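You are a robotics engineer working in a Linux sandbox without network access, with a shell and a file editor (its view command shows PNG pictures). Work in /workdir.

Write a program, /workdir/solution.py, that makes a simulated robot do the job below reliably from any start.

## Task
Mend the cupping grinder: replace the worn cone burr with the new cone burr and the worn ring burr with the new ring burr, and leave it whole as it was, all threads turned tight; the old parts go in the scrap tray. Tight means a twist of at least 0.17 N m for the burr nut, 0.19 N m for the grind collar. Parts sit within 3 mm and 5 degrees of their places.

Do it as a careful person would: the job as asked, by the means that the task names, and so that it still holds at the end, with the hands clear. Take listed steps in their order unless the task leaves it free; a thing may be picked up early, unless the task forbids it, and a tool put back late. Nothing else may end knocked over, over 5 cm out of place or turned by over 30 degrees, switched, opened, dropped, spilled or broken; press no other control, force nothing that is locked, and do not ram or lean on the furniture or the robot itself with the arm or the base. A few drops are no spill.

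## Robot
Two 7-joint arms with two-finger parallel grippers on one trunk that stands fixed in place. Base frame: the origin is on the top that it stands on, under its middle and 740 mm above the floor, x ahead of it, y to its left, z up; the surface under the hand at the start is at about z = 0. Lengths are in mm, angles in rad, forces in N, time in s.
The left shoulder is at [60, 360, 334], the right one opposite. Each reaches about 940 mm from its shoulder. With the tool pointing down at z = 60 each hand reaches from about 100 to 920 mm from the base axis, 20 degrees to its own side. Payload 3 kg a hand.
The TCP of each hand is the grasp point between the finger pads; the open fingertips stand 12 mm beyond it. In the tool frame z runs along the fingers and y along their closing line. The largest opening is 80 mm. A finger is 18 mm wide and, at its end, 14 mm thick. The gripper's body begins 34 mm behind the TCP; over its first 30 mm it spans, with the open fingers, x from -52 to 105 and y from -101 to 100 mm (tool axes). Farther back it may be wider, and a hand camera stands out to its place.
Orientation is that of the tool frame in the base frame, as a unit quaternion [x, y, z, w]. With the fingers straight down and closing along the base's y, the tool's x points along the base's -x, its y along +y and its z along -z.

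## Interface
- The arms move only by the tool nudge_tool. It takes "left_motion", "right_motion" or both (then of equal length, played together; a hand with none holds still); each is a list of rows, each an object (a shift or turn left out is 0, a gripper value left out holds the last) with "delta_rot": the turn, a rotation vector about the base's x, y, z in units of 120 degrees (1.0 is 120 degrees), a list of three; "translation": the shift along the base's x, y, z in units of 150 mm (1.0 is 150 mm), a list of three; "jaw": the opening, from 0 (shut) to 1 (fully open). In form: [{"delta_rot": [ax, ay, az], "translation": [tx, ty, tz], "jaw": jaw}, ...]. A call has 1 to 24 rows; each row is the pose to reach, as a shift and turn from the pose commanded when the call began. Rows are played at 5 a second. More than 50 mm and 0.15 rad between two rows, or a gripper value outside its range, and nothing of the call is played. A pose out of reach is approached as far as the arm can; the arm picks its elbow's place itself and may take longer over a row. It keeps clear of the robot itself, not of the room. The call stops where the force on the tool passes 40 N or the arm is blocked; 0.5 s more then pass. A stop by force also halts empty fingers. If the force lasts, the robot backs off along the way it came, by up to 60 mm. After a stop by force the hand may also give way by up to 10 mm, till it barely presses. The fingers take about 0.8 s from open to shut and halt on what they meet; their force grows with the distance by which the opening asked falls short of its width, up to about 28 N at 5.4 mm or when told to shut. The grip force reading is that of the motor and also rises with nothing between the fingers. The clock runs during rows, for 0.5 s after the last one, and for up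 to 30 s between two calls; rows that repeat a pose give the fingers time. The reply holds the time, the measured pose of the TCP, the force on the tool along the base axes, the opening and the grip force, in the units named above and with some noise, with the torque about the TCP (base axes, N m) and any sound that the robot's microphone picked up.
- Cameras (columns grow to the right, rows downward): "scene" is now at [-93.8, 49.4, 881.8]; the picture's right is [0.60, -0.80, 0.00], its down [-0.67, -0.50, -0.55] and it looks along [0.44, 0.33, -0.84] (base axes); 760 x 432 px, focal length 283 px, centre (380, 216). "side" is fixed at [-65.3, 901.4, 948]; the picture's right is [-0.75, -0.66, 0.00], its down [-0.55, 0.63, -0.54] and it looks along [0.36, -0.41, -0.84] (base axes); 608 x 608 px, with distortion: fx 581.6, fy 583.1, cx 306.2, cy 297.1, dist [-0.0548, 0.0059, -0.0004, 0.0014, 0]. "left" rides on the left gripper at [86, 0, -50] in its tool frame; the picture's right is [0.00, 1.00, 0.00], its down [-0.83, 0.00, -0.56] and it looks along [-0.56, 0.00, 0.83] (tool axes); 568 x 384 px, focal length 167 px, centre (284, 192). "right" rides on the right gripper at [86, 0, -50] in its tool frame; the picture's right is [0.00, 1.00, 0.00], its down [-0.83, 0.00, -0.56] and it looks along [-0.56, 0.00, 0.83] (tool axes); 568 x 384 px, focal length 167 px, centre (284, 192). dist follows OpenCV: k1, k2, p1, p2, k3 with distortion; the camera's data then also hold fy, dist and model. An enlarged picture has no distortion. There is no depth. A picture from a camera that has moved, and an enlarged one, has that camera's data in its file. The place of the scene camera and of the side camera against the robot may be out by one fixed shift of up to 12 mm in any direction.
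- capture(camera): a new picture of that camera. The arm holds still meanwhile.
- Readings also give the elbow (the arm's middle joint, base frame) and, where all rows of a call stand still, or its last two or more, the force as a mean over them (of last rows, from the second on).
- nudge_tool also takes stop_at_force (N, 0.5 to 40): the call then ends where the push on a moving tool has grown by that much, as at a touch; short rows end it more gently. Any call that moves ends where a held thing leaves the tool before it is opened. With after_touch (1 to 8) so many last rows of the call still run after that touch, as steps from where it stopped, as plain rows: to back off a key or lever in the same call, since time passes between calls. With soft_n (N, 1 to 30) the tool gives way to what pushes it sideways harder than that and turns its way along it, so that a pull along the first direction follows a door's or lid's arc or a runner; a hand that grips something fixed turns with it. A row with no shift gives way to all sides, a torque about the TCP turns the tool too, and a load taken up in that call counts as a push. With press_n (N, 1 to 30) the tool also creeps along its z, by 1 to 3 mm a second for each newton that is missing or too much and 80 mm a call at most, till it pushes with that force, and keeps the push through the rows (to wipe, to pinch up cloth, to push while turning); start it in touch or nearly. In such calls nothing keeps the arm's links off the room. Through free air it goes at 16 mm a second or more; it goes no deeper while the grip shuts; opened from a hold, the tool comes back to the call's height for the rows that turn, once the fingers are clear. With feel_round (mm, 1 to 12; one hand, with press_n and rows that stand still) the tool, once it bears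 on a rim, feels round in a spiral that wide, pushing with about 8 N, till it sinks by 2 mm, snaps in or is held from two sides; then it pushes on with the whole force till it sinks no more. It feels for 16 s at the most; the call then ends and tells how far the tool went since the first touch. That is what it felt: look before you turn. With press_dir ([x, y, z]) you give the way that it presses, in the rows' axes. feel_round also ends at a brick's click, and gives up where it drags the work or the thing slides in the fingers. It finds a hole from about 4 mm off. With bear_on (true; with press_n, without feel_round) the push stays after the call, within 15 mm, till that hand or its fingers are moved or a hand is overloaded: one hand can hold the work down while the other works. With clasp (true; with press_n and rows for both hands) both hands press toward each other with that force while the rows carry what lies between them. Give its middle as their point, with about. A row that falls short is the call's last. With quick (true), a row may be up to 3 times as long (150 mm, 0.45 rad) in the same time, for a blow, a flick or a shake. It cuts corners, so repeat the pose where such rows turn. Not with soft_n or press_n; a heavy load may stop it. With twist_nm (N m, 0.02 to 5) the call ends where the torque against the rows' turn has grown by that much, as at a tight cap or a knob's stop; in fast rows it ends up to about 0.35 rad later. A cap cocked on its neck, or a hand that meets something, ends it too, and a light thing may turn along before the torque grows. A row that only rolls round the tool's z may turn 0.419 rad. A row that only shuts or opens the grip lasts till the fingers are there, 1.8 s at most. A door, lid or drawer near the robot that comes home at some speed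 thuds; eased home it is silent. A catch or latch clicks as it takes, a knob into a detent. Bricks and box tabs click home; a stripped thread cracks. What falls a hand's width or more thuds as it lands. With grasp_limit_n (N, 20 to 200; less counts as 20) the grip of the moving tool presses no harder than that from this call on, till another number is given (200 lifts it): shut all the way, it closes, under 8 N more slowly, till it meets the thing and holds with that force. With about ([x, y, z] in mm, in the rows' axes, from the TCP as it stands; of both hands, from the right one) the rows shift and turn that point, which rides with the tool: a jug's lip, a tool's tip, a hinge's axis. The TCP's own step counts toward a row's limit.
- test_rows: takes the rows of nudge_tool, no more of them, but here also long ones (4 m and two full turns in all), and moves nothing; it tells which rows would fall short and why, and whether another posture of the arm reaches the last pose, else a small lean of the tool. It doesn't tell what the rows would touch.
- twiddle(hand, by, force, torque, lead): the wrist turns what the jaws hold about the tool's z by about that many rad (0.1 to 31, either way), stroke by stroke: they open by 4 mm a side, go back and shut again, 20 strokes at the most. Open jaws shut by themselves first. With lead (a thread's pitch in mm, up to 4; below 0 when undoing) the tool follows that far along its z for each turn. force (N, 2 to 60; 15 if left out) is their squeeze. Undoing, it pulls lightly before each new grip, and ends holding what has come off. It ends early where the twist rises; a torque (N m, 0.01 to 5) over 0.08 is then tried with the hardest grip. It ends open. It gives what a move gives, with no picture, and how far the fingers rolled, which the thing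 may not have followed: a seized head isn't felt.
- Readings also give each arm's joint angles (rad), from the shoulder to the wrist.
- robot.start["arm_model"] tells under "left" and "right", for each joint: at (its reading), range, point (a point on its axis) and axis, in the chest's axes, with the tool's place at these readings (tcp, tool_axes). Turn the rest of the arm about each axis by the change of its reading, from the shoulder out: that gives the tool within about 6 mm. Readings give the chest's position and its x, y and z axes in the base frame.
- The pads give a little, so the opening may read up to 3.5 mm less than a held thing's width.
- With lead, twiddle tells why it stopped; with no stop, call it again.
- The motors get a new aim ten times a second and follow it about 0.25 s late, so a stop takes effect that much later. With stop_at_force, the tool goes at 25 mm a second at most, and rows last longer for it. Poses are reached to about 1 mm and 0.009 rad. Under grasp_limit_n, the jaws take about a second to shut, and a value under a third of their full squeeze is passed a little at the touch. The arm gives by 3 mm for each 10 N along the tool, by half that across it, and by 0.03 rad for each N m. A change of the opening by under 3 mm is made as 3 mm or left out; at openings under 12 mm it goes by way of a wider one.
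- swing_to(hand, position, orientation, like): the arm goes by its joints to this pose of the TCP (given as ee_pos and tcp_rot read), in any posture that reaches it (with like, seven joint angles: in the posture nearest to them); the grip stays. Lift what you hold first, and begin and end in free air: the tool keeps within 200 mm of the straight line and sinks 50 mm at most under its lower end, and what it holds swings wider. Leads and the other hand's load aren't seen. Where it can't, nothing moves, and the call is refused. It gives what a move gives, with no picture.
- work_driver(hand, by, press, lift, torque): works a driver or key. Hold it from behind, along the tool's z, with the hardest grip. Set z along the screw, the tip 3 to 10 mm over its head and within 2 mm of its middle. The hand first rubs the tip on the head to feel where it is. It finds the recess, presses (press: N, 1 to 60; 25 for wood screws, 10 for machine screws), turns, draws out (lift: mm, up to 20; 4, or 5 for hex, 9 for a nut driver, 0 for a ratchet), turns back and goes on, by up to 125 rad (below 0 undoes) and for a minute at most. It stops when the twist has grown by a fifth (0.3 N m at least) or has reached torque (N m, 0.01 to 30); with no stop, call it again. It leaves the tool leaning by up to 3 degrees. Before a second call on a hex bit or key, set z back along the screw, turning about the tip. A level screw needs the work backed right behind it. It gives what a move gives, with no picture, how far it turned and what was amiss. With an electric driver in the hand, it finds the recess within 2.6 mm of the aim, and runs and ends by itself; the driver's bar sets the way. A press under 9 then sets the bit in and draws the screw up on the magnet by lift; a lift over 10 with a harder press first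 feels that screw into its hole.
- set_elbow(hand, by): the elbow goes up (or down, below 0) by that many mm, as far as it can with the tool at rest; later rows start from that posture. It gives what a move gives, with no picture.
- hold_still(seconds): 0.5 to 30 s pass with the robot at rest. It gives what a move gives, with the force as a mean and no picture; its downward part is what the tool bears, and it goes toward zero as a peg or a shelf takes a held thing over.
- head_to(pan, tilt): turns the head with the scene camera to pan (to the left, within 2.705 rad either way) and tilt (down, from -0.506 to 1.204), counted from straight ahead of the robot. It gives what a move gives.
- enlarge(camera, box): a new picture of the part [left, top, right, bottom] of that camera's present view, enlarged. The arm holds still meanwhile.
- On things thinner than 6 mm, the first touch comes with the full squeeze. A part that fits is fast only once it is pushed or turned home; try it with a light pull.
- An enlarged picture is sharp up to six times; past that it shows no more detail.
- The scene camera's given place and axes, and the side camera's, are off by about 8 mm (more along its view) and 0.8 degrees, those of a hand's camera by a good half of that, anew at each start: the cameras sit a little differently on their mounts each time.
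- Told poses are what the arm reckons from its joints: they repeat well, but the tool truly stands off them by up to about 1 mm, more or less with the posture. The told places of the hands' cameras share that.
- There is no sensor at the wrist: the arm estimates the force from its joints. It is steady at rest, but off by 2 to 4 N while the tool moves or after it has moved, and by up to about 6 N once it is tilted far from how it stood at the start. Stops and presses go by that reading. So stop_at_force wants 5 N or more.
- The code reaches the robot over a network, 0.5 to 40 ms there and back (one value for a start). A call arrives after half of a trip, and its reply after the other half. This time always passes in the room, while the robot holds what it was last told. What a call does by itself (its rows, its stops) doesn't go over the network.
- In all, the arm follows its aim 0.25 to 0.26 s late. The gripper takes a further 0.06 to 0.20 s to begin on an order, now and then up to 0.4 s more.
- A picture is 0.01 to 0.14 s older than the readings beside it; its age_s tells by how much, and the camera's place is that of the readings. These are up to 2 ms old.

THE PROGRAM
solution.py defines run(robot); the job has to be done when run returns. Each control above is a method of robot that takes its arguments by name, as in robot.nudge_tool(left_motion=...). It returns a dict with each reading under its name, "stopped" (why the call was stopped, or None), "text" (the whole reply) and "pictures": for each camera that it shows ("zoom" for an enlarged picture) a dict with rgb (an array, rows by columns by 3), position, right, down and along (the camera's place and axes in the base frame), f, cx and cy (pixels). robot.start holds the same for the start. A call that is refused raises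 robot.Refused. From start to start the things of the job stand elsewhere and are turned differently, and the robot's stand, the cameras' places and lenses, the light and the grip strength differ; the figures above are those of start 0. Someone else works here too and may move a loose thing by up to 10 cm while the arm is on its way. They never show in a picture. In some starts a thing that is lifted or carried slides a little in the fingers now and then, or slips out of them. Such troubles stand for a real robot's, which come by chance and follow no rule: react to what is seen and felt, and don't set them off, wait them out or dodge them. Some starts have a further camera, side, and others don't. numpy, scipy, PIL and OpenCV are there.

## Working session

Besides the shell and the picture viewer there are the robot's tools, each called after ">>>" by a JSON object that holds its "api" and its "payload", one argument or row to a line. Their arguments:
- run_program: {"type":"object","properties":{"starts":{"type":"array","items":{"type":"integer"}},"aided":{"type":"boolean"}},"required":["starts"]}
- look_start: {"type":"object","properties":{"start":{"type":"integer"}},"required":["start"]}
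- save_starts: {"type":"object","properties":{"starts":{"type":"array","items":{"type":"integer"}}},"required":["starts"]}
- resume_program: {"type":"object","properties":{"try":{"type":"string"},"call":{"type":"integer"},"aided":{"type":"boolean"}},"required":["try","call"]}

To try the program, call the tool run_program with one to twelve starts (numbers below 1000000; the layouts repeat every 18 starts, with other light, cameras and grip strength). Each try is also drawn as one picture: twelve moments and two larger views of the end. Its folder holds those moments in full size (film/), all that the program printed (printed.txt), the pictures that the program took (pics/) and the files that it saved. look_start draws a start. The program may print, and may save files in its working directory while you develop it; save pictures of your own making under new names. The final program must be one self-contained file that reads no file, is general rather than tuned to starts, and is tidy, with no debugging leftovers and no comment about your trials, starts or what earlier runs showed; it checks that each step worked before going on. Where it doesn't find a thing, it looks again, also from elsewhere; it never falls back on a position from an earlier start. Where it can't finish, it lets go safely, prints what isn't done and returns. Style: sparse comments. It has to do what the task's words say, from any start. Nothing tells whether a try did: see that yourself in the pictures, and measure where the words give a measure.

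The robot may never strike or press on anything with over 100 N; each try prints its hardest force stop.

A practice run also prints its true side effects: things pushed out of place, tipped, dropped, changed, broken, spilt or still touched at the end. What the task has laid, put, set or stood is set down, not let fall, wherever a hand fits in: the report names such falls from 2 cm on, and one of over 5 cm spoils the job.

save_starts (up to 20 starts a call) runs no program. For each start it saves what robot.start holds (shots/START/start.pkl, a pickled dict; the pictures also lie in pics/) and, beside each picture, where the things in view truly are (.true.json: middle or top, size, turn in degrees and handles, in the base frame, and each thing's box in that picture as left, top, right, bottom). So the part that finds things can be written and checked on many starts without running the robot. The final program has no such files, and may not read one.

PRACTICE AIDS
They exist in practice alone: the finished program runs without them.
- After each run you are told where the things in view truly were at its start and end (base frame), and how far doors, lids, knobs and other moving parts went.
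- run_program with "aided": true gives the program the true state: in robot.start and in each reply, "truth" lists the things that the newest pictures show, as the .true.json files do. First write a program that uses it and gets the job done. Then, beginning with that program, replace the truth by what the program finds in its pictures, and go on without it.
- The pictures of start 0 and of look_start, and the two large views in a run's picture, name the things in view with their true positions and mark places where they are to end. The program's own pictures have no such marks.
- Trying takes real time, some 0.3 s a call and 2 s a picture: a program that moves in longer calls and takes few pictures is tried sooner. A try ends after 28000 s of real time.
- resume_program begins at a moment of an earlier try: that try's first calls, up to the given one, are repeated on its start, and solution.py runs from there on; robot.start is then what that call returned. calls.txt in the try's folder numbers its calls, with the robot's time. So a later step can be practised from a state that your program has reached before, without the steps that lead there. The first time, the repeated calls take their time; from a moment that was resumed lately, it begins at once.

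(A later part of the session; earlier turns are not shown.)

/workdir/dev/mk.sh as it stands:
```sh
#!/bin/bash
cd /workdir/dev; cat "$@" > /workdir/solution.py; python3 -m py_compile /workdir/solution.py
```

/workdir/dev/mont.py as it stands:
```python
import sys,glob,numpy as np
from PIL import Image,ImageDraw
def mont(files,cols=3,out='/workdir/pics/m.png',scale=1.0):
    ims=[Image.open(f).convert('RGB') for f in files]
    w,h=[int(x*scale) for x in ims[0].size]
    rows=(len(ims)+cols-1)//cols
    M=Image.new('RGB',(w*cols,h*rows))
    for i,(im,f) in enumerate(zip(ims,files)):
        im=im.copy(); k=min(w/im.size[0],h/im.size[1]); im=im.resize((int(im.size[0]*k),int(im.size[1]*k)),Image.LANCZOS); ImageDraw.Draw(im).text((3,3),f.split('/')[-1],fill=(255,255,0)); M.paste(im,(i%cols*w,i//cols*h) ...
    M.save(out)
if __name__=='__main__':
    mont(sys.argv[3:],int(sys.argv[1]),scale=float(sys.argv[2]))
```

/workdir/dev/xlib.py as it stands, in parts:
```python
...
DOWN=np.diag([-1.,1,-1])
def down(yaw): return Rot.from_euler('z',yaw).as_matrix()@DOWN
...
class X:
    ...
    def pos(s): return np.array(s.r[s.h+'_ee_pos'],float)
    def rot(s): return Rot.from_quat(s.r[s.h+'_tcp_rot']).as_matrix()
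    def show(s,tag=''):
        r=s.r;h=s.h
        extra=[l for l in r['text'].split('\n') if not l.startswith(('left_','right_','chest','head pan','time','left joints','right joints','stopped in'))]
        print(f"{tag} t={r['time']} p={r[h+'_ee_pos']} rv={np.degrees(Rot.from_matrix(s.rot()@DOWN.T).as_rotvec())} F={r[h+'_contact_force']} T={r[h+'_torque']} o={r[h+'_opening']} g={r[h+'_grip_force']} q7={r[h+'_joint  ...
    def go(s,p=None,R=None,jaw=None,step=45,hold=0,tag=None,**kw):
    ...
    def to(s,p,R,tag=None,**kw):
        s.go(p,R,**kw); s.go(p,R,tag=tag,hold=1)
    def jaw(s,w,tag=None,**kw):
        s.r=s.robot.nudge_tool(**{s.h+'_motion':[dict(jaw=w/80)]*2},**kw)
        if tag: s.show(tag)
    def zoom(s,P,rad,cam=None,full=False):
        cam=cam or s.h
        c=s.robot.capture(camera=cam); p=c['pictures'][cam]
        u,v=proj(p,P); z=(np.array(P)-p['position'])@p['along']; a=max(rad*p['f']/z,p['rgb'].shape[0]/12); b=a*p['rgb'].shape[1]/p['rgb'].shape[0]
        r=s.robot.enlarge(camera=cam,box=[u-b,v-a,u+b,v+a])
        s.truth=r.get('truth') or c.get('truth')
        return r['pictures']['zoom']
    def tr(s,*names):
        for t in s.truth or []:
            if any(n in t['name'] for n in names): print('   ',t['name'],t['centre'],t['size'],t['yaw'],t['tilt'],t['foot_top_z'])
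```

```bash
cd /workdir; python3 -c "
import pickle,json,os
for s in [18, 19, 20, 21, 22, 23, 29, 31, 34, 47, 1001, 1002, 1003, 5004, 5005, 5006, 77777, 123456, 999998, 999999]:
    d=pickle.load(open(f'shots/{s}/start.pkl','rb'))
    t=json.load(open(f'shots/{s}/pics/000_scene.true.json'))['things']
    print(s,s%18,len(d['pictures']),d['left_ee_pos'],d['pictures']['scene']['f'],d['pictures']['left']['f'],[ (x.get('centre',x.get('top'))[:2],x['yaw']) for x in t if x['name'] in ('new cone burr','new ring burr','grind collar','scrap tray')])
" | sed 's/\.0//g'
cat > dev/kin.py <<'EOF'
import numpy as np
from scipy.spatial.transform import Rotation as Rot

def unit(v):
    return v / np.linalg.norm(v, axis=-1, keepdims=True)

def dot(a, b):
    return (a * b).sum(-1)

def spin(axis, angle):
    return Rot.from_rotvec(np.asarray(angle, float)[..., None] * axis).as_matrix()

def apply(R, v):
    return (R @ v[..., None])[..., 0]

def wrap(a):
    return (a + np.pi) % (2 * np.pi) - np.pi

def angle_about(w, u, v):
    return np.arctan2(dot(np.cross(u, v), w), dot(u, v) - dot(u, w) * dot(v, w))

def two_turns(w1, w2, u, v, sign):
    """Angles a, b with spin(w1, a) spin(w2, b) u = v, for axes at right angles."""
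    a, b = dot(v, w1), dot(u, w2)
    rest = dot(u, u) - a * a - b * b
    mid = a[..., None] * w1 + b[..., None] * w2 + (sign * np.sqrt(np.where(rest < 0, np.nan, rest)))[..., None] * np.cross(w1, w2)
    return angle_about(w1, mid, v), angle_about(w2, u, mid)

class Chain:
    def __init__(self, model, chest):
        self.q0 = np.array(model['at'], float)
        self.lo, self.hi = np.array(model['range'], float).T
        self.pt = np.array(model['point'], float) + chest
        self.ax = unit(np.array(model['axis'], float))
        self.tcp = np.array(model['tcp'], float) + chest
        self.R0 = Rot.from_matrix(np.array(model['tool_axes'], float).T).as_matrix()

    def forward(self, q):
        """Joint points, joint axes, TCP and tool frame for an array of postures."""
        q = np.atleast_2d(q)
        R, t = np.tile(np.eye(3), (len(q), 1, 1)), np.zeros((len(q), 3))
        pts, axes = [], []
        for i in range(7):
            pts.append(R @ self.pt[i] + t)
            axes.append(R @ self.ax[i])
            R = R @ spin(self.ax[i], q[:, i] - self.q0[i])
            t = pts[-1] - R @ self.pt[i]
        return np.stack(pts, 1), np.stack(axes, 1), R @ self.tcp + t, R @ self.R0

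    def inverse(self, p, R, n=120):
        """Postures that reach the pose, sampled along the last joint."""
        ax, pt = self.ax, self.pt
        d7 = np.linspace(self.lo[6], self.hi[6], n) - self.q0[6]
        Rg = R @ self.R0.T
        R6 = Rg @ spin(ax[6], -d7)
        wrist = p + Rg @ (pt[6] - self.tcp) + R6 @ (pt[5] - pt[6])
        u, v = pt[5] - pt[3], pt[0] - pt[3]
        c = (u @ u + v @ v - dot(wrist - pt[0], wrist - pt[0])) / (2 * np.linalg.norm(u) * np.linalg.norm(v))
        keep = abs(c) < 1
        d7, R6, wrist, bend = d7[keep], R6[keep], wrist[keep], np.arccos(c[keep])
        out = [np.zeros((0, 7))]
        if not keep.any():
            return out[0]
        first = angle_about(ax[3], u, v)
        d4 = first - np.sign(first) * bend
        R4 = spin(ax[3], d4)
        seen = apply(R6.transpose(0, 2, 1), pt[0] - wrist)
        want = R4.transpose(0, 2, 1) @ v - u
        for s in (1, -1):
            d5, d6 = two_turns(ax[4], ax[5], seen, want, s)
            ok = np.isfinite(d5)
            if not ok.any():
                continue
            R3 = R6[ok] @ (R4[ok] @ spin(ax[4], d5[ok]) @ spin(ax[5], d6[ok])).transpose(0, 2, 1)
            for s2 in (1, -1):
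                d1, d2 = np.nan_to_num(two_turns(ax[0], ax[1], np.tile(ax[2], (ok.sum(), 1)), R3 @ ax[2], s2))
                d3 = angle_about(ax[2], ax[3], (spin(ax[0], d1) @ spin(ax[1], d2)).transpose(0, 2, 1) @ R3 @ ax[3])
                out.append(np.stack([d1, d2, d3, d4[ok], d5[ok], d6[ok], d7[ok]], 1) + self.q0)
        mid = (self.lo + self.hi) / 2
        q = wrap(np.concatenate(out) - mid) + mid
        return q[((q >= self.lo - 1e-6) & (q <= self.hi + 1e-6)).all(1)]
EOF
cat > dev/t_kin.py <<'EOF'
import pickle,time
from kin import *
from xlib import down
d=pickle.load(open('../shots/7/start.pkl','rb'))
ch=Chain(d['arm_model']['left'],np.array(d['chest position']))
print(ch.forward(np.array([-0.69,-0.71,2.16,2.58,1.39,0.59,0.25]))[2:])
t=time.time(); q=ch.inverse(np.array([200,0,24.]),down(0)); print(len(q),time.time()-t)
f=ch.forward(q); print(np.abs(f[2]-[200,0,24]).max(), np.abs(f[3]-down(0)).max())
print('best joint margin (rad) for the tool straight down, by radius and height')
for z in (15,80,140,170,240,300,340,400):
    row=[]
    for r in (130,160,200,230,250,270,300,330,400,600,700,750,780,800):
        best=(-1,0)
        for yaw in np.arange(0,6.28,1.57):
            q=ch.inverse(np.array([60+r,360,z*1.]),down(yaw))
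            if len(q):
                m=np.minimum(q-ch.lo,ch.hi-q)[:,:6].min(1); i=m.argmax(); best=max(best,(m[i],abs(q[i,4])))
        row.append(f'{r}:{best[0]:.2f}/{best[1]:.1f}')
    print(z,*row)
EOF
cd dev; python3 t_kin.py
```

```text
18 0 4 [417.7, 497.9, 460.9] 347 167.1 [([181, 697], -49), ([368, 563], 19), ([356, 400], -90), ([320, 207], -73)]
19 1 4 [552.1, 253.1, 504.1] 289.3 167.1 [([297, 242], 117), ([221, 179], -25), ([306, 50], -90), ([237, -217], -59)]
20 2 4 [572.3, 241.5, 474.7] 297.6 167.1 [([221, 166], 61), ([195, 332], 26), ([306, 50], -90), ([295, -187], -93)]
21 3 4 [511.5, 225.2, 438.9] 268.1 167.1 [([124, 158], -179), ([264, 195], -73), ([306, 50], -90), ([292, -187], -109)]
22 4 4 [485, 244.6, 427] 341.9 167.1 [([454, 126], -130), ([311, 246], 123), ([356, 100], -90), ([342, -199], -114)]
23 5 4 [498.7, 306.2, 459] 266.2 167.1 [([280, 305], -77), ([167, 455], -27), ([356, 100], -90), ([392, -239], -64)]
29 11 4 [337.8, 457.1, 446.6] 316.1 167.1 [([313, 521], 172), ([97, 481], -171), ([356, 200], -90), ([414, -77], -92)]
31 13 4 [487.5, 330.2, 460.5] 296 167.1 [([304, 398], 86), ([72, 114], -14), ([256, 50], -90), ([136, -220], -63)]
34 16 4 [378.3, 554.8, 444.2] 315.2 167.1 [([50, 661], -1), ([374, 550], -20), ([306, 350], -90), ([249, 144], -101)]
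47 11 4 [383.3, 444.7, 474.7] 276 167.1 [([313, 520], 172), ([97, 481], -171), ([356, 200], -90), ([414, -77], -92)]
1001 11 4 [378.2, 494.5, 429.4] 336.4 167.1 [([313, 521], 172), ([97, 481], -171), ([356, 200], -90), ([414, -77], -92), ([414, -77], -92)]
1002 12 4 [523.7, 247.9, 520] 338.1 167.1 [([414, 215], -90), ([186, 196], -91), ([356, 0], -90), ([284, -248], -128)]
1003 13 4 [494.1, 342.9, 442.2] 277.9 167.1 [([304, 398], 86), ([72, 114], -14), ([256, 50], -90), ([136, -220], -63)]
5004 0 4 [374.4, 579, 417.1] 356.6 167.1 [([181, 697], -49), ([368, 564], 19), ([356, 400], -90), ([320, 207], -73)]
5005 1 4 [464.5, 299.9, 445.9] 303.5 167.1 [([297, 242], 117), ([221, 179], -25), ([306, 50], -90), ([237, -217], -59)]
5006 2 4 [501.5, 219, 482.1] 355.6 167.1 [([221, 166], 61), ([195, 332], 26), ([306, 50], -90), ([295, -187], -93)]
77777 17 4 [425.9, 410.2, 461.2] 288 167.1 [([96, 157], 14), ([251, 315], -56), ([306, 150], -90), ([247, -153], -111)]
123456 12 4 [524, 210.2, 522.8] 281.6 167.1 [([414, 215], -90), ([186, 196], -91), ([356, 0], -90), ([284, -248], -128)]
999998 8 4 [523.3, 316.3, 460.1] 327.1 167.1 [([303, 245], 163), ([204, 256], 71), ([306, 50], -90), ([191, -250], -124)]
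999999 9 4 [616.9, 190.1, 436.5] 352 167.1 [([235, 125], -164), ([402, 293], -27), ([356, 0], -90), ([284, -196], -91)]
(array([[199.35,   0.34,  23.89]]), array([[[-1.  , -0.  , -0.01],
        [-0.  ,  1.  ,  0.  ],
        [ 0.01,  0.  , -1.  ]]]))
114 0.0017948150634765625
0.1460815287534274 1.5111536810790278e-15
best joint margin (rad) for the tool straight down, by radius and height
15 130:0.07/2.8 160:0.15/2.7 200:0.25/2.6 230:0.33/2.5 250:0.38/2.5 270:0.41/2.3 300:0.33/2.5 330:0.33/1.5 400:0.51/1.5 600:1.04/0.0 700:0.81/0.0 750:0.65/0.0 780:0.50/0.0 800:-1.00/0.0
80 130:0.02/2.8 160:0.10/2.8 200:0.21/2.7 230:0.27/2.6 250:0.24/2.6 270:0.22/2.6 300:0.18/2.7 330:0.24/1.5 400:0.45/1.5 600:1.05/0.6 700:0.94/0.0 750:0.78/0.0 780:0.64/0.0 800:0.49/0.0
140 130:0.00/2.9 160:0.09/2.8 200:0.10/2.8 230:0.09/2.8 250:0.07/2.8 270:0.06/2.8 300:0.13/1.5 330:0.22/1.4 400:0.43/1.4 600:1.05/0.7 700:1.05/0.0 750:0.87/0.0 780:0.73/0.0 800:0.59/0.0
170 130:-1.00/0.0 160:-1.00/0.0 200:0.00/2.9 230:-1.00/0.0 250:-1.00/0.0 270:0.05/1.4 300:0.14/1.4 330:0.23/1.4 400:0.44/1.3 600:1.05/0.7 700:1.09/0.0 750:0.91/0.0 780:0.77/0.0 800:0.61/0.0
240 130:-1.00/0.0 160:-1.00/0.0 200:-1.00/0.0 230:0.02/1.1 250:0.07/1.1 270:0.12/1.1 300:0.20/1.1 330:0.28/1.2 400:0.48/1.1 600:1.09/0.7 700:1.18/0.0 750:0.98/0.0 780:0.81/0.0 800:-1.00/0.0
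300 130:-1.00/0.0 160:-1.00/0.0 200:0.06/0.7 230:0.12/0.8 250:0.17/0.9 270:0.21/0.9 300:0.29/1.0 330:0.36/1.0 400:0.54/1.0 600:1.15/0.6 700:1.22/0.0 750:0.99/0.0 780:0.62/0.0 800:-1.00/0.0
340 130:0.03/0.3 160:0.08/0.5 200:0.15/0.6 230:0.21/0.7 250:0.25/0.8 270:0.29/0.8 300:0.36/0.8 330:0.43/0.9 400:0.60/0.9 600:1.21/0.5 700:1.24/0.0 750:0.88/0.0 780:-1.00/0.0 800:-1.00/0.0
400 130:0.20/0.1 160:0.24/0.3 200:0.30/0.5 230:0.35/0.5 250:0.38/0.6 270:0.42/0.6 300:0.48/0.7 330:0.54/0.7 400:0.71/0.7 600:1.31/0.4 700:1.11/0.0 750:0.56/0.0 780:-1.00/0.0 800:-1.00/0.0
```

```bash
cd /workdir/dev; cat > e3.py <<'EOF'
import time
def run(robot):
    x=X(robot); G=np.array([356,100,0.])
    def put(p,zt,w=80):
        x.go([G[0],G[1],230],step=10); x.go([p[0],p[1],230],down(0)); x.to([p[0],p[1],zt+10],down(0))
        x.go([p[0],p[1],zt-8],step=4,stop_at_force=6,tag='set')
        x.jaw(w); x.go([p[0],p[1],zt+45]); x.zoom([p[0],p[1],zt-5],35); x.tr('collar','nut','worn')
        x.go([p[0],p[1],230]); x.to(G+[0,0,190],down(0)); x.zoom(G+[0,0,145],32)
    x.to(G+[0,0,160],down(0),tag='at')
    t=time.time(); x.r=robot.twiddle(hand='left',by=-12,force=40,lead=-2); x.show('tw'); print(time.time()-t)
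    x.zoom(G+[0,0,155],40); x.tr('collar')
    if x.r['left_opening']>62: return
    put([380,-60],33)
    x.to(G+[0,0,152],down(np.pi/2),tag='at ring'); x.zoom(G+[0,0,145],35); x.jaw(0,tag='grip'); x.zoom(G+[0,0,145],35)
    put([300,-120],23)
    x.jaw(40); x.to(G+[0,0,164],down(0),tag='at nut'); 
    t=time.time(); x.r=robot.twiddle(hand='left',by=-31,force=30,lead=-1.5); x.show('tw'); print(time.time()-t)
    x.zoom(G+[0,0,155],25); x.tr('nut')
EOF
./mk.sh xlib.py e3.py
```

```text
(no output)
```

>>> {"api": "resume_program", "payload": {
  "try": "runs/004_start7",
  "call": 78,
  "aided": true
}}

```text
start 7: the program ran to its end; ended at 306 s after 47 calls; force stops 6, the hardest at 57 N; side effects: none; picture: runs/006_start7/film.png
truly, at the start (base frame, mm): new cone burr middle [353.0, 357.0, 11.0], turned -109.0 degrees; new ring burr middle [371.0, 287.0, 11.0], turned 148.0 degrees; bean hopper middle [356.0, 100.0, 196.0], turned -90.0 degrees; hopper lid middle [356.0, 100.0, 245.0], turned -90.0 degrees; grind collar middle [356.0, 100.0, 144.0], turned -90.0 degrees; scrap tray top [219.0, -216.0, 4.0], turned -93.0 degrees; grinder leaflet middle [582.0, 185.0, 133.0], turned -95.0 degrees
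truly, at the end (base frame, mm): new cone burr middle [353.0, 357.0, 11.0], turned -109.0 degrees; new ring burr middle [371.0, 287.0, 11.0], turned 148.0 degrees; bean hopper middle [224.0, 249.0, 36.0], turned -103.0 degrees; hopper lid middle [199.0, 0.0, 14.0], turned -91.0 degrees; burr nut middle [356.0, 100.0, 161.0], turned -170.0 degrees; grind collar middle [296.0, -120.0, 21.0], turned 167.0 degrees; worn cone burr middle [356.0, 100.0, 140.0], turned -90.0 degrees; worn ring burr middle [356.0, 100.0, 140.0], turned -90.0 degrees; scrap tray top [219.0, -216.0, 4.0], turned -93.0 degrees; grinder leaflet middle [582.0, 185.0, 133.0], turned -95.0 degrees; scrap tray middle [219.0, -216.0, 11.0], turned -93.0 degrees
at t=129.5 p=[356.7, 99.8, 160.7] rv=[-0.46  0.34 -0.34] F=[-0.9, -2.8, -0.8] T=[0.25, 0.0, 0.16] o=72.8 g=0.2 q7=0.887 stop= []
tw t=195.7 p=[326.2, 125.3, 160.7] rv=[ -0.59   0.82 -41.22] F=[-0.7, -0.9, 0.9] T=[0.12, 0.25, 0.35] o=0.0 g=14.6 q7=0.037 stop=the grip shut on nothing ['fingers rolled: -8.255', 'strokes: 6', 'stopped: the grip shut on nothing']
90.27999019622803
    grind collar [356.0, 100.0, 150.0] [58.0, 58.0, 41.0] -97.0 0 [129.0, 170.0]
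set t=200.6 p=[319.9, 101.6, 163.6] rv=[  2.21   5.23 -32.42] F=[-3.3, 2.3, 0.5] T=[-0.05, 0.15, 0.37] o=0.8 g=0.5 q7=0.225 stop=stopped in row 2 (left hand): the force on the tool changed by as much ['stops so far: 4, the hardest at 57 N']
    burr nut [356.0, 100.0, 158.0] [22.0, 22.0, 14.0] -90.0 0 [151.0, 165.0]
    grind collar [362.0, 96.0, 153.0] [58.0, 58.0, 41.0] -95.0 20 [121.0, 185.0]
    worn ring burr [357.0, 99.0, 140.0] [50.0, 43.0, 22.0] -90.0 0 [129.0, 151.0]
at ring t=211.6 p=[355.9, 100.6, 152.2] rv=[ 0.   -0.13 89.68] F=[0.1, -1.5, -0.3] T=[0.01, 0.28, 0.1] o=80.1 g=0.0 q7=2.068 stop= ['stops so far: 6, the hardest at 57 N']
grip t=213.4 p=[355.8, 100.5, 152.2] rv=[ 0.   -0.13 89.68] F=[-0.4, -1.8, -0.5] T=[0.07, 0.26, 0.01] o=58.8 g=28.2 q7=2.068 stop= ['stops so far: 6, the hardest at 57 N']
set t=222.6 p=[299.9, -120.5, 20.1] rv=[ 0.34  0.11 -0.34] F=[0.2, -1.2, -1.9] T=[-0.09, 0.32, 0.24] o=58.8 g=27.8 q7=1.642 stop=stopped in row 5 (left hand): the force on the tool changed by as much ['stops so far: 6, the hardest at 57 N']
    burr nut [356.0, 100.0, 158.0] [22.0, 22.0, 14.0] -90.0 0 [151.0, 165.0]
    grind collar [296.0, -120.0, 21.0] [58.0, 58.0, 41.0] 167.0 0 [0.0, 41.0]
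    thumb nut [426.0, -410.0, 7.0] [27.0, 27.0, 14.0] -90.0 0 [0.0, 14.0]
at nut t=231.7 p=[356.5, 100.3, 163.9] rv=[ 0.    0.23 -0.11] F=[0.8, -0.8, -1.0] T=[-0.14, 0.34, -0.03] o=39.8 g=0.1 q7=0.522 stop= ['stops so far: 6, the hardest at 57 N']
tw t=305.6 p=[355.4, 100.1, 168.0] rv=[  0.26   0.13 100.55] F=[-0.4, -1.6, -2.1] T=[0.03, 0.41, 0.13] o=35.0 g=0.1 q7=2.084 stop= ['stops so far: 6, the hardest at 57 N', 'fingers rolled: -17.453', 'strokes: 7']
131.3305869102478
    burr nut [356.0, 100.0, 161.0] [22.0, 22.0, 14.0] -170.0 0 [154.0, 168.0]
```

```bash
cd /workdir; tail -3 runs/005_start7/calls.txt; ls runs/005_start7/pics/*zoom.png | wc -l
```

```text
0tail: cannot open 'runs/005_start7/calls.txt' for reading: No such file or directory
ls: cannot access 'runs/005_start7/pics/*zoom.png': No such file or directory
```

```bash
cd /workdir/dev; cat >> xlib.py <<'EOF'
    def roll(s,ang,dz=0.,jaw=None,step=0.41,hold=0,tag=None,fix=None,**kw):
        n=int(np.ceil(abs(ang)/step)); a=-s.rot()[:,2]
        d=np.array([0,0,dz]); e=np.zeros(3)
        if fix is not None: e[:2]=(np.array(fix)-s.pos())[:2]
        rows=[dict(translation=list((e+d*min(i+1,n)/n)/150),delta_rot=[0,0,ang*min(i+1,n)/n/np.radians(120)]) for i in range(n+hold)]
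        s.r=s.robot.nudge_tool(**{s.h+'_motion':rows},**kw)
        if tag: s.show(tag)
    def q7(s): return s.r[s.h+'_joint angles'][6]
    def rel(s,d,n=1,hold=0,tag=None,**kw):
        rows=[dict(translation=list(np.array(d)*min(i+1,n)/n/150)) for i in range(n+hold)]
        s.r=s.robot.nudge_tool(**{s.h+'_motion':rows},**kw)
        if tag: s.show(tag)
    def true(s,*names):
        s.truth=s.robot.capture(camera=s.h).get('truth'); s.tr(*names)
    def unscrew(s,G,z,pitch,w,name):
        for k in range(8):
            s.roll(-3.3-s.q7()); s.go([G[0],G[1],z]); s.go([G[0],G[1],z],tag='ready')
            s.jaw(0,tag='grip')
            a=1.75-s.q7(); s.roll(a,dz=pitch*a/6.283,tag='turned'); z+=pitch*a/6.283
            z0=s.pos()[2]; s.rel([0,0,4],n=2,hold=2,tag='pull'); s.true(name)
            if s.pos()[2]-z0>2.8: return
            s.rel([0,0,-4]); s.jaw(w+10)
EOF
cat > e4.py <<'EOF'
import time
def run(robot):
    x=X(robot); G=np.array([356,100,0.])
    def put(p,zt,w=80,up=230):
        x.go([x.pos()[0],x.pos()[1],up],step=10); x.go([p[0],p[1],up]); x.roll(-Rot.from_matrix(x.rot()@DOWN.T).as_rotvec()[2]+1e-3);  x.to([p[0],p[1],zt+10],down(0))
        x.go([p[0],p[1],zt-8],step=4,stop_at_force=6,tag='set')
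        x.jaw(w); x.go([p[0],p[1],zt+45]); x.zoom([p[0],p[1],zt-5],35); x.tr('collar','nut','bean')
        x.go([p[0],p[1],230]); x.to(G+[0,0,190],down(0)); x.zoom(G+[0,0,145],32)
    x.to(G+[0,42.5,270],down(0),jaw=30)
    x.to(G+[0,42.5,231],down(0),step=15,tag='at')
    x.jaw(0,tag='grip')
    put([420,-40],77,30,270)
    x.jaw(70)
    x.unscrew(G,156,2,58,'collar')
    put([310,-120],33)
    x.to(G+[0,0,175],down(np.pi/2)); x.zoom(G+[0,0,140],35); x.to(G+[0,0,153],down(np.pi/2),tag='at ring',step=8);  x.jaw(0,tag='grip'); x.zoom(G+[0,0,145],35)
    put([219,-216],28)
    x.jaw(40)
    x.unscrew(G,164,1.25,22,'nut')
    x.zoom(G+[0,0,155],25); x.tr('nut')
EOF
./mk.sh xlib.py e4.py
```

```text
(no output)
```

>>> {"api": "resume_program", "payload": {
  "try": "runs/003_start7",
  "call": 41,
  "aided": true
}}

```text
start 7: the program ran to its end; ended at 246 s after 177 calls; force stops 0; side effects: burr nut is still touched; picture: runs/007_start7/film.png
truly, at the start (base frame, mm): new cone burr middle [353.0, 357.0, 11.0], turned -109.0 degrees; new ring burr middle [371.0, 287.0, 11.0], turned 148.0 degrees; bean hopper middle [356.0, 100.0, 196.0], turned -90.0 degrees; hopper lid middle [356.0, 100.0, 245.0], turned -90.0 degrees; grind collar middle [356.0, 100.0, 144.0], turned -90.0 degrees; scrap tray top [219.0, -216.0, 4.0], turned -93.0 degrees; grinder leaflet middle [582.0, 185.0, 133.0], turned -95.0 degrees
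truly, at the end (base frame, mm): new cone burr middle [353.0, 357.0, 11.0], turned -109.0 degrees; new ring burr middle [371.0, 287.0, 11.0], turned 148.0 degrees; bean hopper middle [421.0, -83.0, 42.0], turned -89.0 degrees; hopper lid middle [199.0, 0.0, 14.0], turned -91.0 degrees; burr nut middle [357.0, 100.0, 170.0], turned -79.0 degrees; grind collar middle [313.0, -120.0, 21.0], turned 89.0 degrees; worn cone burr middle [356.0, 100.0, 140.0], turned -90.0 degrees; worn ring burr middle [220.0, -217.0, 15.0], turned -180.0 degrees; scrap tray top [219.0, -216.0, 4.0], turned -93.0 degrees; grinder leaflet middle [582.0, 185.0, 133.0], turned -95.0 degrees; scrap tray middle [219.0, -216.0, 11.0], turned -93.0 degrees
t=205.6 p=[355.6, 99.9, 167.1] rv=[ 0.    0.26 96.81] F=[1.0, -2.6, -2.3] T=[0.08, 0.3, -0.04] o=31.9 g=0.0 q7=-3.0 stop= []
grip t=206.9 p=[355.5, 99.8, 167.1] rv=[ 0.    0.39 96.73] F=[-2.4, -2.8, -2.1] T=[0.14, 0.38, -0.07] o=21.8 g=28.0 q7=-3.002 stop= []
turned t=209.8 p=[355.1, 100.2, 167.8] rv=[0.11 0.23 8.95] F=[-4.1, -0.3, -0.3] T=[-0.12, 0.04, 0.1] o=21.8 g=27.9 q7=1.471 stop= []
pull t=211.1 p=[355.1, 100.2, 167.8] rv=[0.11 0.23 8.95] F=[-2.1, -4.6, -13.4] T=[-0.15, 0.03, 0.08] o=21.8 g=28.1 q7=1.47 stop= []
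    burr nut [356.0, 100.0, 163.0] [22.0, 22.0, 14.0] -171.0 0 [156.0, 170.0]
ready t=217.6 p=[356.2, 99.8, 168.7] rv=[-0.26  0.26 95.84] F=[0.1, -1.7, -0.7] T=[-0.04, 0.21, 0.08] o=31.9 g=0.1 q7=-3.014 stop= []
grip t=218.7 p=[355.2, 100.6, 168.4] rv=[-0.13  0.26 95.84] F=[-2.7, 0.6, 0.1] T=[-0.07, 0.18, 0.08] o=21.8 g=28.0 q7=-3.016 stop= []
turned t=221.6 p=[355.6, 100.4, 169.3] rv=[0.11 0.   8.72] F=[0.5, -0.9, -1.8] T=[-0.05, 0.34, 0.28] o=21.8 g=28.2 q7=1.477 stop= []
pull t=222.9 p=[355.6, 100.4, 169.4] rv=[0.11 0.   8.83] F=[2.9, -5.5, -14.4] T=[-0.07, 0.3, 0.3] o=21.8 g=28.0 q7=1.477 stop= []
    burr nut [356.0, 100.0, 164.0] [22.0, 22.0, 14.0] 101.0 0 [157.0, 171.0]
ready t=229.1 p=[355.6, 99.4, 169.8] rv=[ 0.13  0.   95.51] F=[-0.6, -2.2, 0.1] T=[0.09, 0.14, 0.07] o=31.9 g=0.0 q7=-3.018 stop= []
grip t=230.2 p=[355.3, 99.4, 169.8] rv=[ 0.13  0.   95.51] F=[-2.4, -1.8, 0.4] T=[0.07, 0.15, 0.05] o=22.1 g=28.0 q7=-3.018 stop= []
turned t=233.1 p=[354.7, 100.0, 170.6] rv=[0.   0.23 8.83] F=[-2.5, 0.5, 0.2] T=[0.05, 0.36, 0.13] o=21.8 g=28.3 q7=1.48 stop= []
pull t=234.4 p=[354.7, 100.0, 170.6] rv=[0.   0.23 8.6 ] F=[-0.2, -3.6, -12.8] T=[0.0, 0.38, 0.15] o=21.8 g=27.6 q7=1.477 stop= []
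    burr nut [356.0, 100.0, 165.0] [22.0, 22.0, 14.0] 10.0 0 [158.0, 172.0]
ready t=240.9 p=[355.8, 99.9, 170.5] rv=[-0.13  0.39 95.11] F=[1.0, -2.4, -1.3] T=[-0.09, 0.43, 0.07] o=31.9 g=0.1 q7=-3.026 stop= []
grip t=242.0 p=[355.2, 100.0, 170.5] rv=[ 0.    0.51 94.62] F=[-1.8, -2.8, -0.3] T=[0.03, 0.44, 0.06] o=22.1 g=27.9 q7=-3.035 stop= []
turned t=244.9 p=[355.3, 99.9, 172.1] rv=[0.   0.34 9.52] F=[-3.5, 0.0, -2.2] T=[-0.19, 0.15, -0.02] o=21.8 g=27.8 q7=1.491 stop= []
pull t=246.2 p=[355.5, 99.8, 176.1] rv=[0.   0.34 9.06] F=[-0.7, 0.1, -2.9] T=[-0.22, 0.2, -0.08] o=21.8 g=27.6 q7=1.482 stop= []
    burr nut [357.0, 100.0, 170.0] [22.0, 22.0, 14.0] -79.0 0 [163.0, 177.0]
    burr nut [357.0, 100.0, 170.0] [22.0, 22.0, 14.0] -79.0 0 [163.0, 177.0]
```

```bash
cd /workdir; ls runs
```

```text
002_start7
003_start7
004_start7
006_start7
007_start7
```

```bash
cd /workdir; grep -v "^ready\|^turned" runs/007_start7/printed.txt | sed 's/ T=\[[^]]*\]//; s/stop= \[\]//; s/\.0\b//g' | cut -c1-130 | head -42; python3 dev/mont.py 3 1 $(ls runs/007_start7/pics/*zoom.png | tail -9)
```

```text
at t=38.9 p=[355.6, 143, 231] rv=[0.   0.   0.34] F=[1.7, -0.9, -1.9] o=29.7 g=0 q7=0.213 
grip t=40 p=[355.7, 143, 231.1] rv=[0. 0. 0.] F=[1.8, -1.1, -1.4] o=2.2 g=27.9 q7=0.209 
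set t=47.6 p=[420.3, -40, 76.9] rv=[-0.11  0.    0.23] F=[-0.1, -0.7, 0.3] o=2.2 g=28.4 q7=1.244 stop=stopped in row 5 (left hand)
    bean hopper [421, -83, 42] [88, 88, 84] -89 0 [0, 84]
    burr nut [356, 100, 158] [22, 22, 14] -90 0 [151, 165]
    grind collar [356, 100, 144] [58, 58, 41] -90 0 [123, 164]
    thumb nut [426, -410, 7] [27, 27, 14] -90 0 [0, 14]
grip t=62.5 p=[356.1, 99.8, 156.8] rv=[ -0.32   0.65 159.72] F=[-0.4, -1.2, -1] o=58 g=28.4 q7=-3.18 
pull t=66.9 p=[355.1, 99, 158.7] rv=[ 0.25  0.5  82.3 ] F=[-7.9, -3.3, -7.8] o=58 g=28 q7=1.316 
    grind collar [356, 100, 145] [58, 58, 41] -167 0 [125, 166]
grip t=75.5 p=[355.5, 100.1, 157.2] rv=[ -0.36   0.71 177.94] F=[-1.6, -0.8, -2.6] o=58.5 g=28.6 q7=-2.875 
pull t=79.7 p=[355.1, 99.6, 158.9] rv=[ 0.25  0.63 82.78] F=[0.8, -1.8, -14.6] o=58.5 g=27.4 q7=1.323 
    grind collar [356, 100, 147] [58, 58, 41] 99 0 [126, 167]
grip t=87.8 p=[356, 100.2, 158.8] rv=[ -0.36   0.71 178.05] F=[-1.1, -2, -0.5] o=58.8 g=28.5 q7=-2.862 
pull t=92 p=[355.1, 99.1, 160.3] rv=[ 0.    0.63 82.46] F=[1.1, -4.9, -12] o=58.8 g=28 q7=1.318 
    grind collar [356, 100, 148] [58, 58, 41] 3 0 [128, 169]
grip t=100 p=[355.2, 100.1, 160.4] rv=[ -0.71   0.53 177.82] F=[0.5, -2, -1.9] o=58.5 g=28.3 q7=-2.866 
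pull t=104.2 p=[355.2, 100, 161.9] rv=[ 0.    0.63 82.13] F=[2.6, -3.4, -16.8] o=58.5 g=27.8 q7=1.311 
    grind collar [356, 100, 150] [58, 58, 41] -93 0 [129, 170]
grip t=112.2 p=[356.7, 100.2, 162.2] rv=[  0.     0.53 178.17] F=[-1.6, 2.5, 0.7] o=57.7 g=27.6 q7=-2.859 
pull t=116.4 p=[355.6, 98.9, 165.6] rv=[ 0.38  0.75 81.89] F=[-3.3, -2.2, -2.9] o=57.7 g=28.1 q7=1.312 
    grind collar [357, 100, 153] [58, 58, 41] 171 0 [132, 174]
set t=124.9 p=[310.6, -120.1, 33.3] rv=[ 0.11  0.11 -0.23] F=[-0.2, -1.5, -2] o=57.7 g=28 q7=0.386 stop=stopped in row 4 (left han
    bean hopper [421, -83, 42] [88, 88, 84] -89 0 [0, 84]
    burr nut [356, 100, 158] [22, 22, 14] -90 0 [151, 165]
    grind collar [313, -120, 21] [58, 58, 41] 89 0 [0, 41]
    thumb nut [426, -410, 7] [27, 27, 14] -90 0 [0, 14]
at ring t=136.6 p=[356.8, 99.9, 153.7] rv=[ 0.13  0.25 90.08] F=[-0.1, -0.2, -1.1] o=79.8 g=0 q7=1.52 
grip t=138.1 p=[356.2, 100, 153.4] rv=[ 0.25  0.38 90.08] F=[-0.2, -0.2, -1.1] o=43.1 g=28.2 q7=1.52 
set t=147.1 p=[218.6, -216.2, 28.7] rv=[ 0.23 -0.11  0.34] F=[-0.2, 0.3, -0.1] o=43.1 g=27.8 q7=0.754 stop=stopped in row 5 (left 
    bean hopper [421, -83, 42] [88, 88, 84] -89 0 [0, 84]
    burr nut [356, 100, 158] [22, 22, 14] -90 0 [151, 165]
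    grind collar [313, -120, 21] [58, 58, 41] 89 0 [0, 41]
    thumb nut [426, -410, 7] [27, 27, 14] -90 0 [0, 14]
grip t=160.5 p=[355.3, 99.8, 164] rv=[  0.     0.26 102.82] F=[-3.7, -1.7, -2.7] o=22.4 g=28.5 q7=-2.902 
pull t=164.7 p=[355, 100, 164.5] rv=[0.   0.   9.06] F=[1.7, -4.8, -12.9] o=22.4 g=27.7 q7=1.442 
    burr nut [356, 100, 159] [22, 22, 14] 177 0 [152, 166]
grip t=171.9 p=[355.3, 99.9, 165.3] rv=[-0.26  0.26 97.54] F=[-0.5, -2.8, -1.3] o=22.4 g=28 q7=-2.986 
pull t=176.2 p=[355.1, 100, 166.1] rv=[0.   0.23 9.18] F=[0.4, -4.3, -14.2] o=22.4 g=28.2 q7=1.447 
    burr nut [356, 100, 160] [22, 22, 14] 89 0 [153, 167]
grip t=183.5 p=[355.4, 98.8, 165.6] rv=[-0.13  0.26 97.38] F=[-1.3, -2.9, -0.4] o=22.1 g=27.8 q7=-2.988 
pull t=187.7 p=[354.4, 99.9, 166.5] rv=[0.11 0.23 9.06] F=[-2.6, -2.7, -12] o=22.1 g=28.1 q7=1.457 
```

View /workdir/pics/m.png

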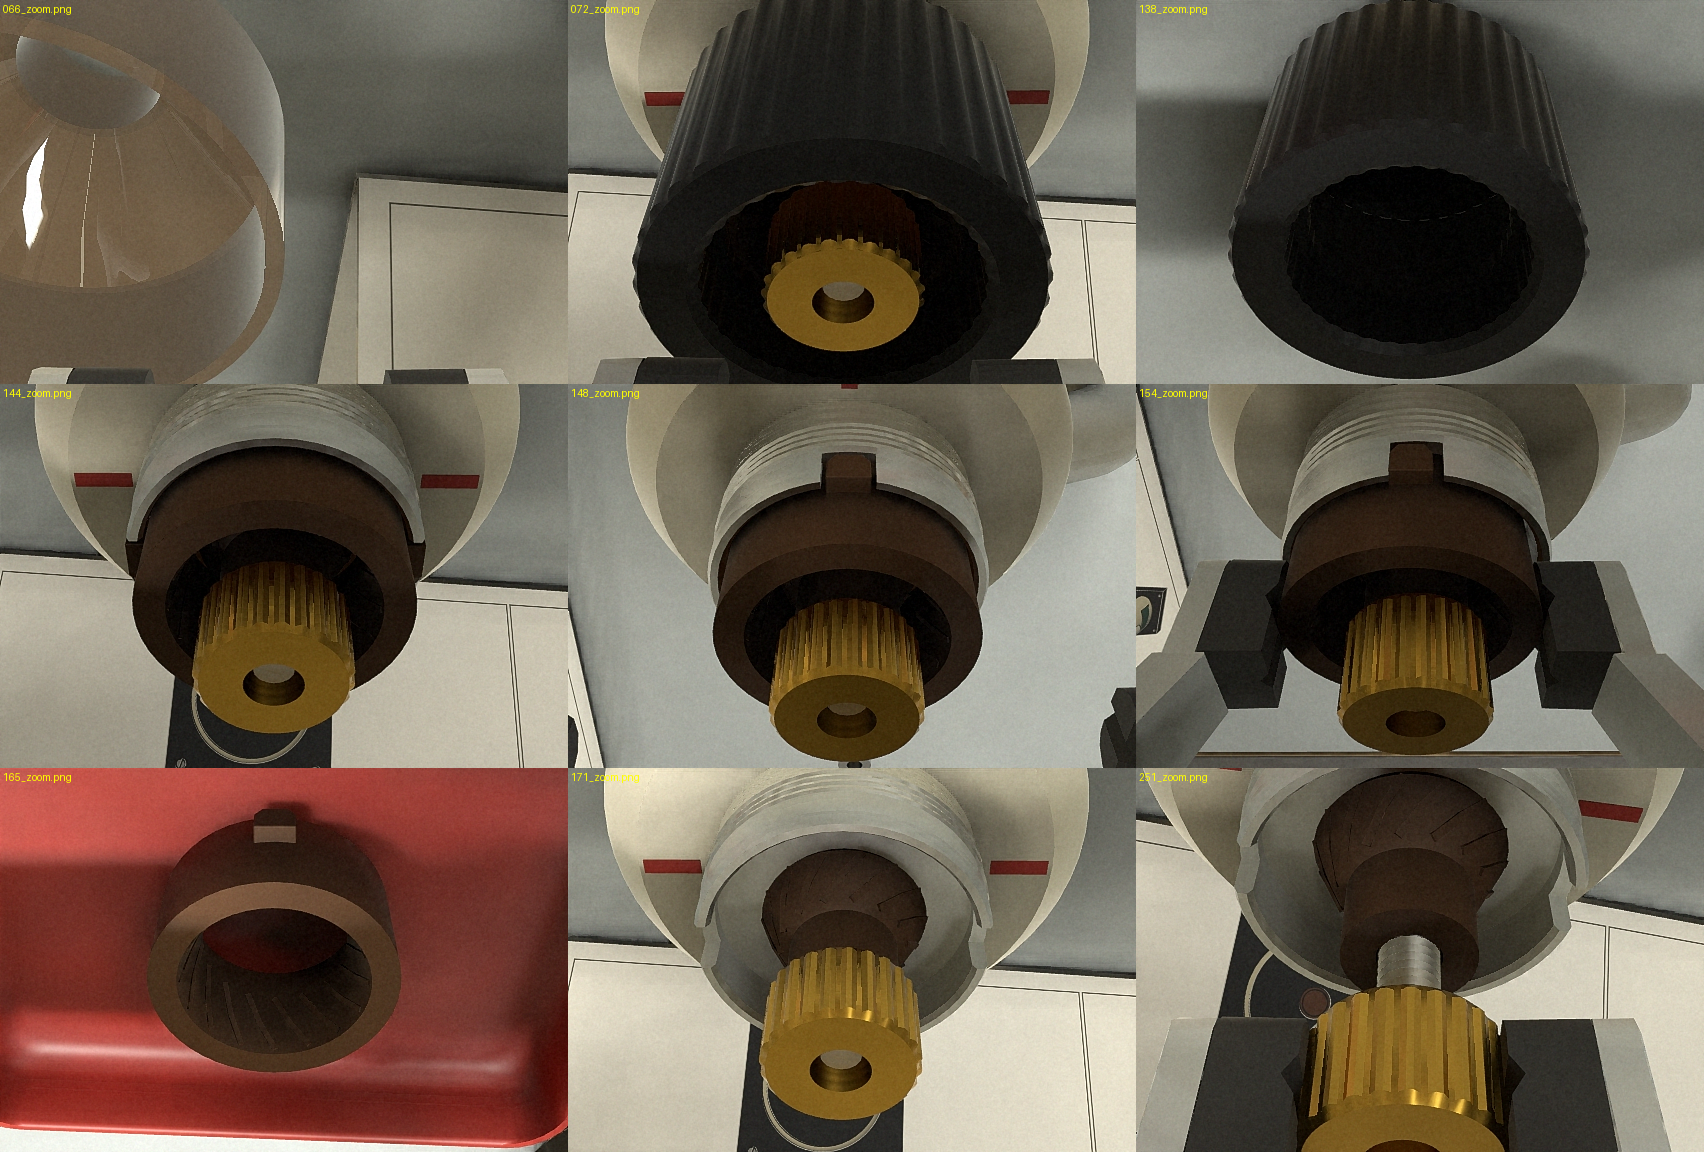

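```bash
cd /workdir/dev; cat >> xlib.py <<'EOF'
    def get(s,name):
        s.truth=s.robot.capture(camera=s.h).get('truth')
        return [t for t in s.truth if t['name']==name][0]
    def yaw(s): return Rot.from_matrix(s.rot()@DOWN.T).as_rotvec()[2]
    def screw(s,G,z,pitch,w,name,n,tw=0.3):
        for k in range(n):
            if k:
                s.jaw(w+10); s.roll(1.9-s.q7(),fix=G); s.go([G[0],G[1],z]); s.jaw(0)
            a=-3.4-s.q7(); s.roll(a,dz=pitch*a/6.283-(1.2 if k else 0),twist_nm=tw,tag='turned'); z+=pitch*a/6.283
            s.true(name)
            if s.r['stopped']: return
EOF
cat > e5.py <<'EOF'
import time
def run(robot):
    x=X(robot); G=np.array([356,100,0.])
    def put(p,zt,w=50,up=200):
        x.go([x.pos()[0],x.pos()[1],up],step=10); x.go([p[0],p[1],up]);  x.go([p[0],p[1],zt+6])
        x.go([p[0],p[1],zt-8],step=4,stop_at_force=6,tag='set')
        x.jaw(w); x.go([p[0],p[1],zt+35]); x.zoom([p[0],p[1],zt-5],25)
        x.go([p[0],p[1],up])
    put([400,220],13.5)
    x.to(G+[0,0,180],down(0),jaw=28); x.zoom(G+[0,0,145],30)
    x.to(G+[0,0,154],down(0),step=10,tag='at cone'); x.jaw(0,tag='grip'); x.zoom(G+[0,0,145],25)
    put([219,-180],29,w=28)
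    x.go([330,-20,200]); x.go([380,200,220]); x.go([353,357,200]); x.to([353,357,50],down(0)); x.to([353,357,25],down(0),tag='at new'); x.jaw(0,tag='grip')
    x.go([353,357,200]); x.to(G+[0,0,200],down(0)); x.zoom(G+[0,0,175],35); x.tr('new cone')
    x.to(G+[0,0,188],down(0),tag='over'); x.zoom(G+[0,0,165],25)
    x.go(G+[0,0,150],step=4,stop_at_force=6,tag='in'); x.zoom(G+[0,0,145],25); x.tr('new cone')
    x.jaw(34); x.go(G+[0,0,200]); x.go([400,220,200]); x.go([400,220,50]); c=x.get('burr nut')['centre']
    x.to([c[0],c[1],14],down(0),tag='at nut'); x.jaw(0,tag='grip'); x.go([c[0],c[1],200]); x.go(G+[0,0,200]); x.roll(1.9-x.q7())
    x.to(G+[0,0,180],down(x.yaw()),tag='over'); x.zoom(G+[0,0,165],25); x.tr('burr nut')
    x.go(G+[0,0,165],step=2,stop_at_force=6,tag='in'); x.true('burr nut')
    x.screw(G,x.pos()[2]-0.5,1.25,22,'burr nut',9)
    for i in range(8):
        x.roll(-0.03,hold=1,tag='step')
    x.true('burr nut')
EOF
./mk.sh xlib.py e5.py
```

```text
(no output)
```

>>> {"api": "resume_program", "payload": {
  "try": "runs/007_start7",
  "call": 218,
  "aided": true
}}

```text
start 7: the program ran to its end; ended at 319 s after 76 calls; force stops 5, the hardest at 40 N; side effects: none; picture: runs/008_start7/film.png
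truly, at the start (base frame, mm): new cone burr middle [353.0, 357.0, 11.0], turned -109.0 degrees; new ring burr middle [371.0, 287.0, 11.0], turned 148.0 degrees; bean hopper middle [356.0, 100.0, 196.0], turned -90.0 degrees; hopper lid middle [356.0, 100.0, 245.0], turned -90.0 degrees; grind collar middle [356.0, 100.0, 144.0], turned -90.0 degrees; scrap tray top [219.0, -216.0, 4.0], turned -93.0 degrees; grinder leaflet middle [582.0, 185.0, 133.0], turned -95.0 degrees
truly, at the end (base frame, mm): new cone burr middle [356.0, 100.0, 140.0], turned -110.0 degrees; new ring burr middle [371.0, 287.0, 11.0], turned 148.0 degrees; bean hopper middle [421.0, -83.0, 42.0], turned -89.0 degrees; hopper lid middle [199.0, 0.0, 14.0], turned -91.0 degrees; burr nut middle [401.0, 221.0, 7.0], turned -79.0 degrees; grind collar middle [313.0, -120.0, 21.0], turned 89.0 degrees; worn cone burr middle [219.0, -180.0, 15.0], turned -90.0 degrees; worn ring burr middle [220.0, -220.0, 15.0], turned -180.0 degrees; scrap tray top [219.0, -216.0, 4.0], turned -93.0 degrees; grinder leaflet middle [582.0, 185.0, 133.0], turned -95.0 degrees; scrap tray middle [219.0, -216.0, 11.0], turned -93.0 degrees
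t=302.1 p=[405.6, 222.5, 69.0] rv=[-0.23  0.    0.57] F=[0.4, -1.2, -0.7] T=[-0.03, 0.34, 0.33] o=0.0 g=20.5 q7=-0.29 stop= ['stops so far: 4, the hardest at 40 N']
over t=307.8 p=[355.9, 100.2, 180.4] rv=[  0.53   0.   102.66] F=[0.4, -2.6, -0.7] T=[0.12, 0.43, 0.28] o=0.0 g=20.8 q7=1.723 stop= ['stops so far: 4, the hardest at 40 N']
    burr nut [401.0, 221.0, 7.0] [22.0, 22.0, 14.0] -79.0 0 [0.0, 14.0]
in t=309.4 p=[355.5, 99.8, 173.8] rv=[  0.53   0.   102.66] F=[0.6, -2.3, -0.4] T=[0.2, 0.47, 0.13] o=0.0 g=20.7 q7=1.719 stop=stopped in row 5 (left hand): the force on the tool changed by as much ['stops so far: 4, the hardest at 40 N']
    burr nut [401.0, 221.0, 7.0] [22.0, 22.0, 14.0] -79.0 0 [0.0, 14.0]
turned t=311.6 p=[355.6, 100.1, 174.0] rv=[ -0.12  -0.24 -54.26] F=[0.4, 0.3, -3.4] T=[-0.32, 0.14, 0.05] o=0.0 g=0.0 q7=-0.745 stop=stopped in row 9 (left hand): the force on the tool passed its limit a ['stops so far: 5, the hardest at 40 N']
    burr nut [401.0, 221.0, 7.0] [22.0, 22.0, 14.0] -79.0 0 [0.0, 14.0]
step t=312.5 p=[356.0, 100.1, 173.7] rv=[  0.    -0.36 -55.54] F=[-0.4, 0.0, -2.6] T=[-0.31, 0.13, 0.09] o=0.0 g=0.0 q7=-0.766 stop= ['stops so far: 5, the hardest at 40 N']
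step t=313.4 p=[356.1, 100.0, 173.8] rv=[  0.    -0.36 -57.23] F=[-0.6, 0.1, -2.4] T=[-0.3, 0.11, 0.1] o=0.0 g=0.1 q7=-0.792 stop= ['stops so far: 5, the hardest at 40 N']
step t=314.3 p=[356.1, 100.0, 173.8] rv=[  0.    -0.36 -58.98] F=[-0.7, -0.1, -2.9] T=[-0.21, 0.11, 0.07] o=0.0 g=0.0 q7=-0.819 stop= ['stops so far: 5, the hardest at 40 N']
step t=315.2 p=[356.1, 100.0, 173.8] rv=[ -0.12  -0.36 -60.67] F=[-0.2, 0.2, -1.8] T=[-0.23, 0.11, 0.06] o=0.0 g=0.1 q7=-0.843 stop= ['stops so far: 5, the hardest at 40 N']
step t=316.1 p=[356.2, 100.0, 173.8] rv=[ -0.12  -0.36 -62.42] F=[-0.6, 0.4, -0.9] T=[-0.25, 0.12, 0.11] o=0.0 g=0.1 q7=-0.869 stop= ['stops so far: 5, the hardest at 40 N']
step t=317.0 p=[356.2, 100.0, 173.8] rv=[  0.    -0.36 -64.17] F=[0.1, -0.1, -0.6] T=[-0.19, 0.16, 0.13] o=0.0 g=0.0 q7=-0.895 stop= ['stops so far: 5, the hardest at 40 N']
step t=317.9 p=[356.2, 100.0, 173.8] rv=[ -0.12  -0.36 -65.92] F=[-0.3, -0.6, -0.6] T=[-0.15, 0.2, 0.13] o=0.0 g=0.0 q7=-0.922 stop= ['stops so far: 5, the hardest at 40 N']
step t=318.8 p=[355.6, 100.0, 173.8] rv=[ -0.12  -0.36 -67.57] F=[-0.3, -1.5, -1.0] T=[-0.01, 0.12, 0.2] o=0.0 g=0.0 q7=-0.96 stop= ['stops so far: 5, the hardest at 40 N']
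    burr nut [401.0, 221.0, 7.0] [22.0, 22.0, 14.0] -79.0 0 [0.0, 14.0]
```

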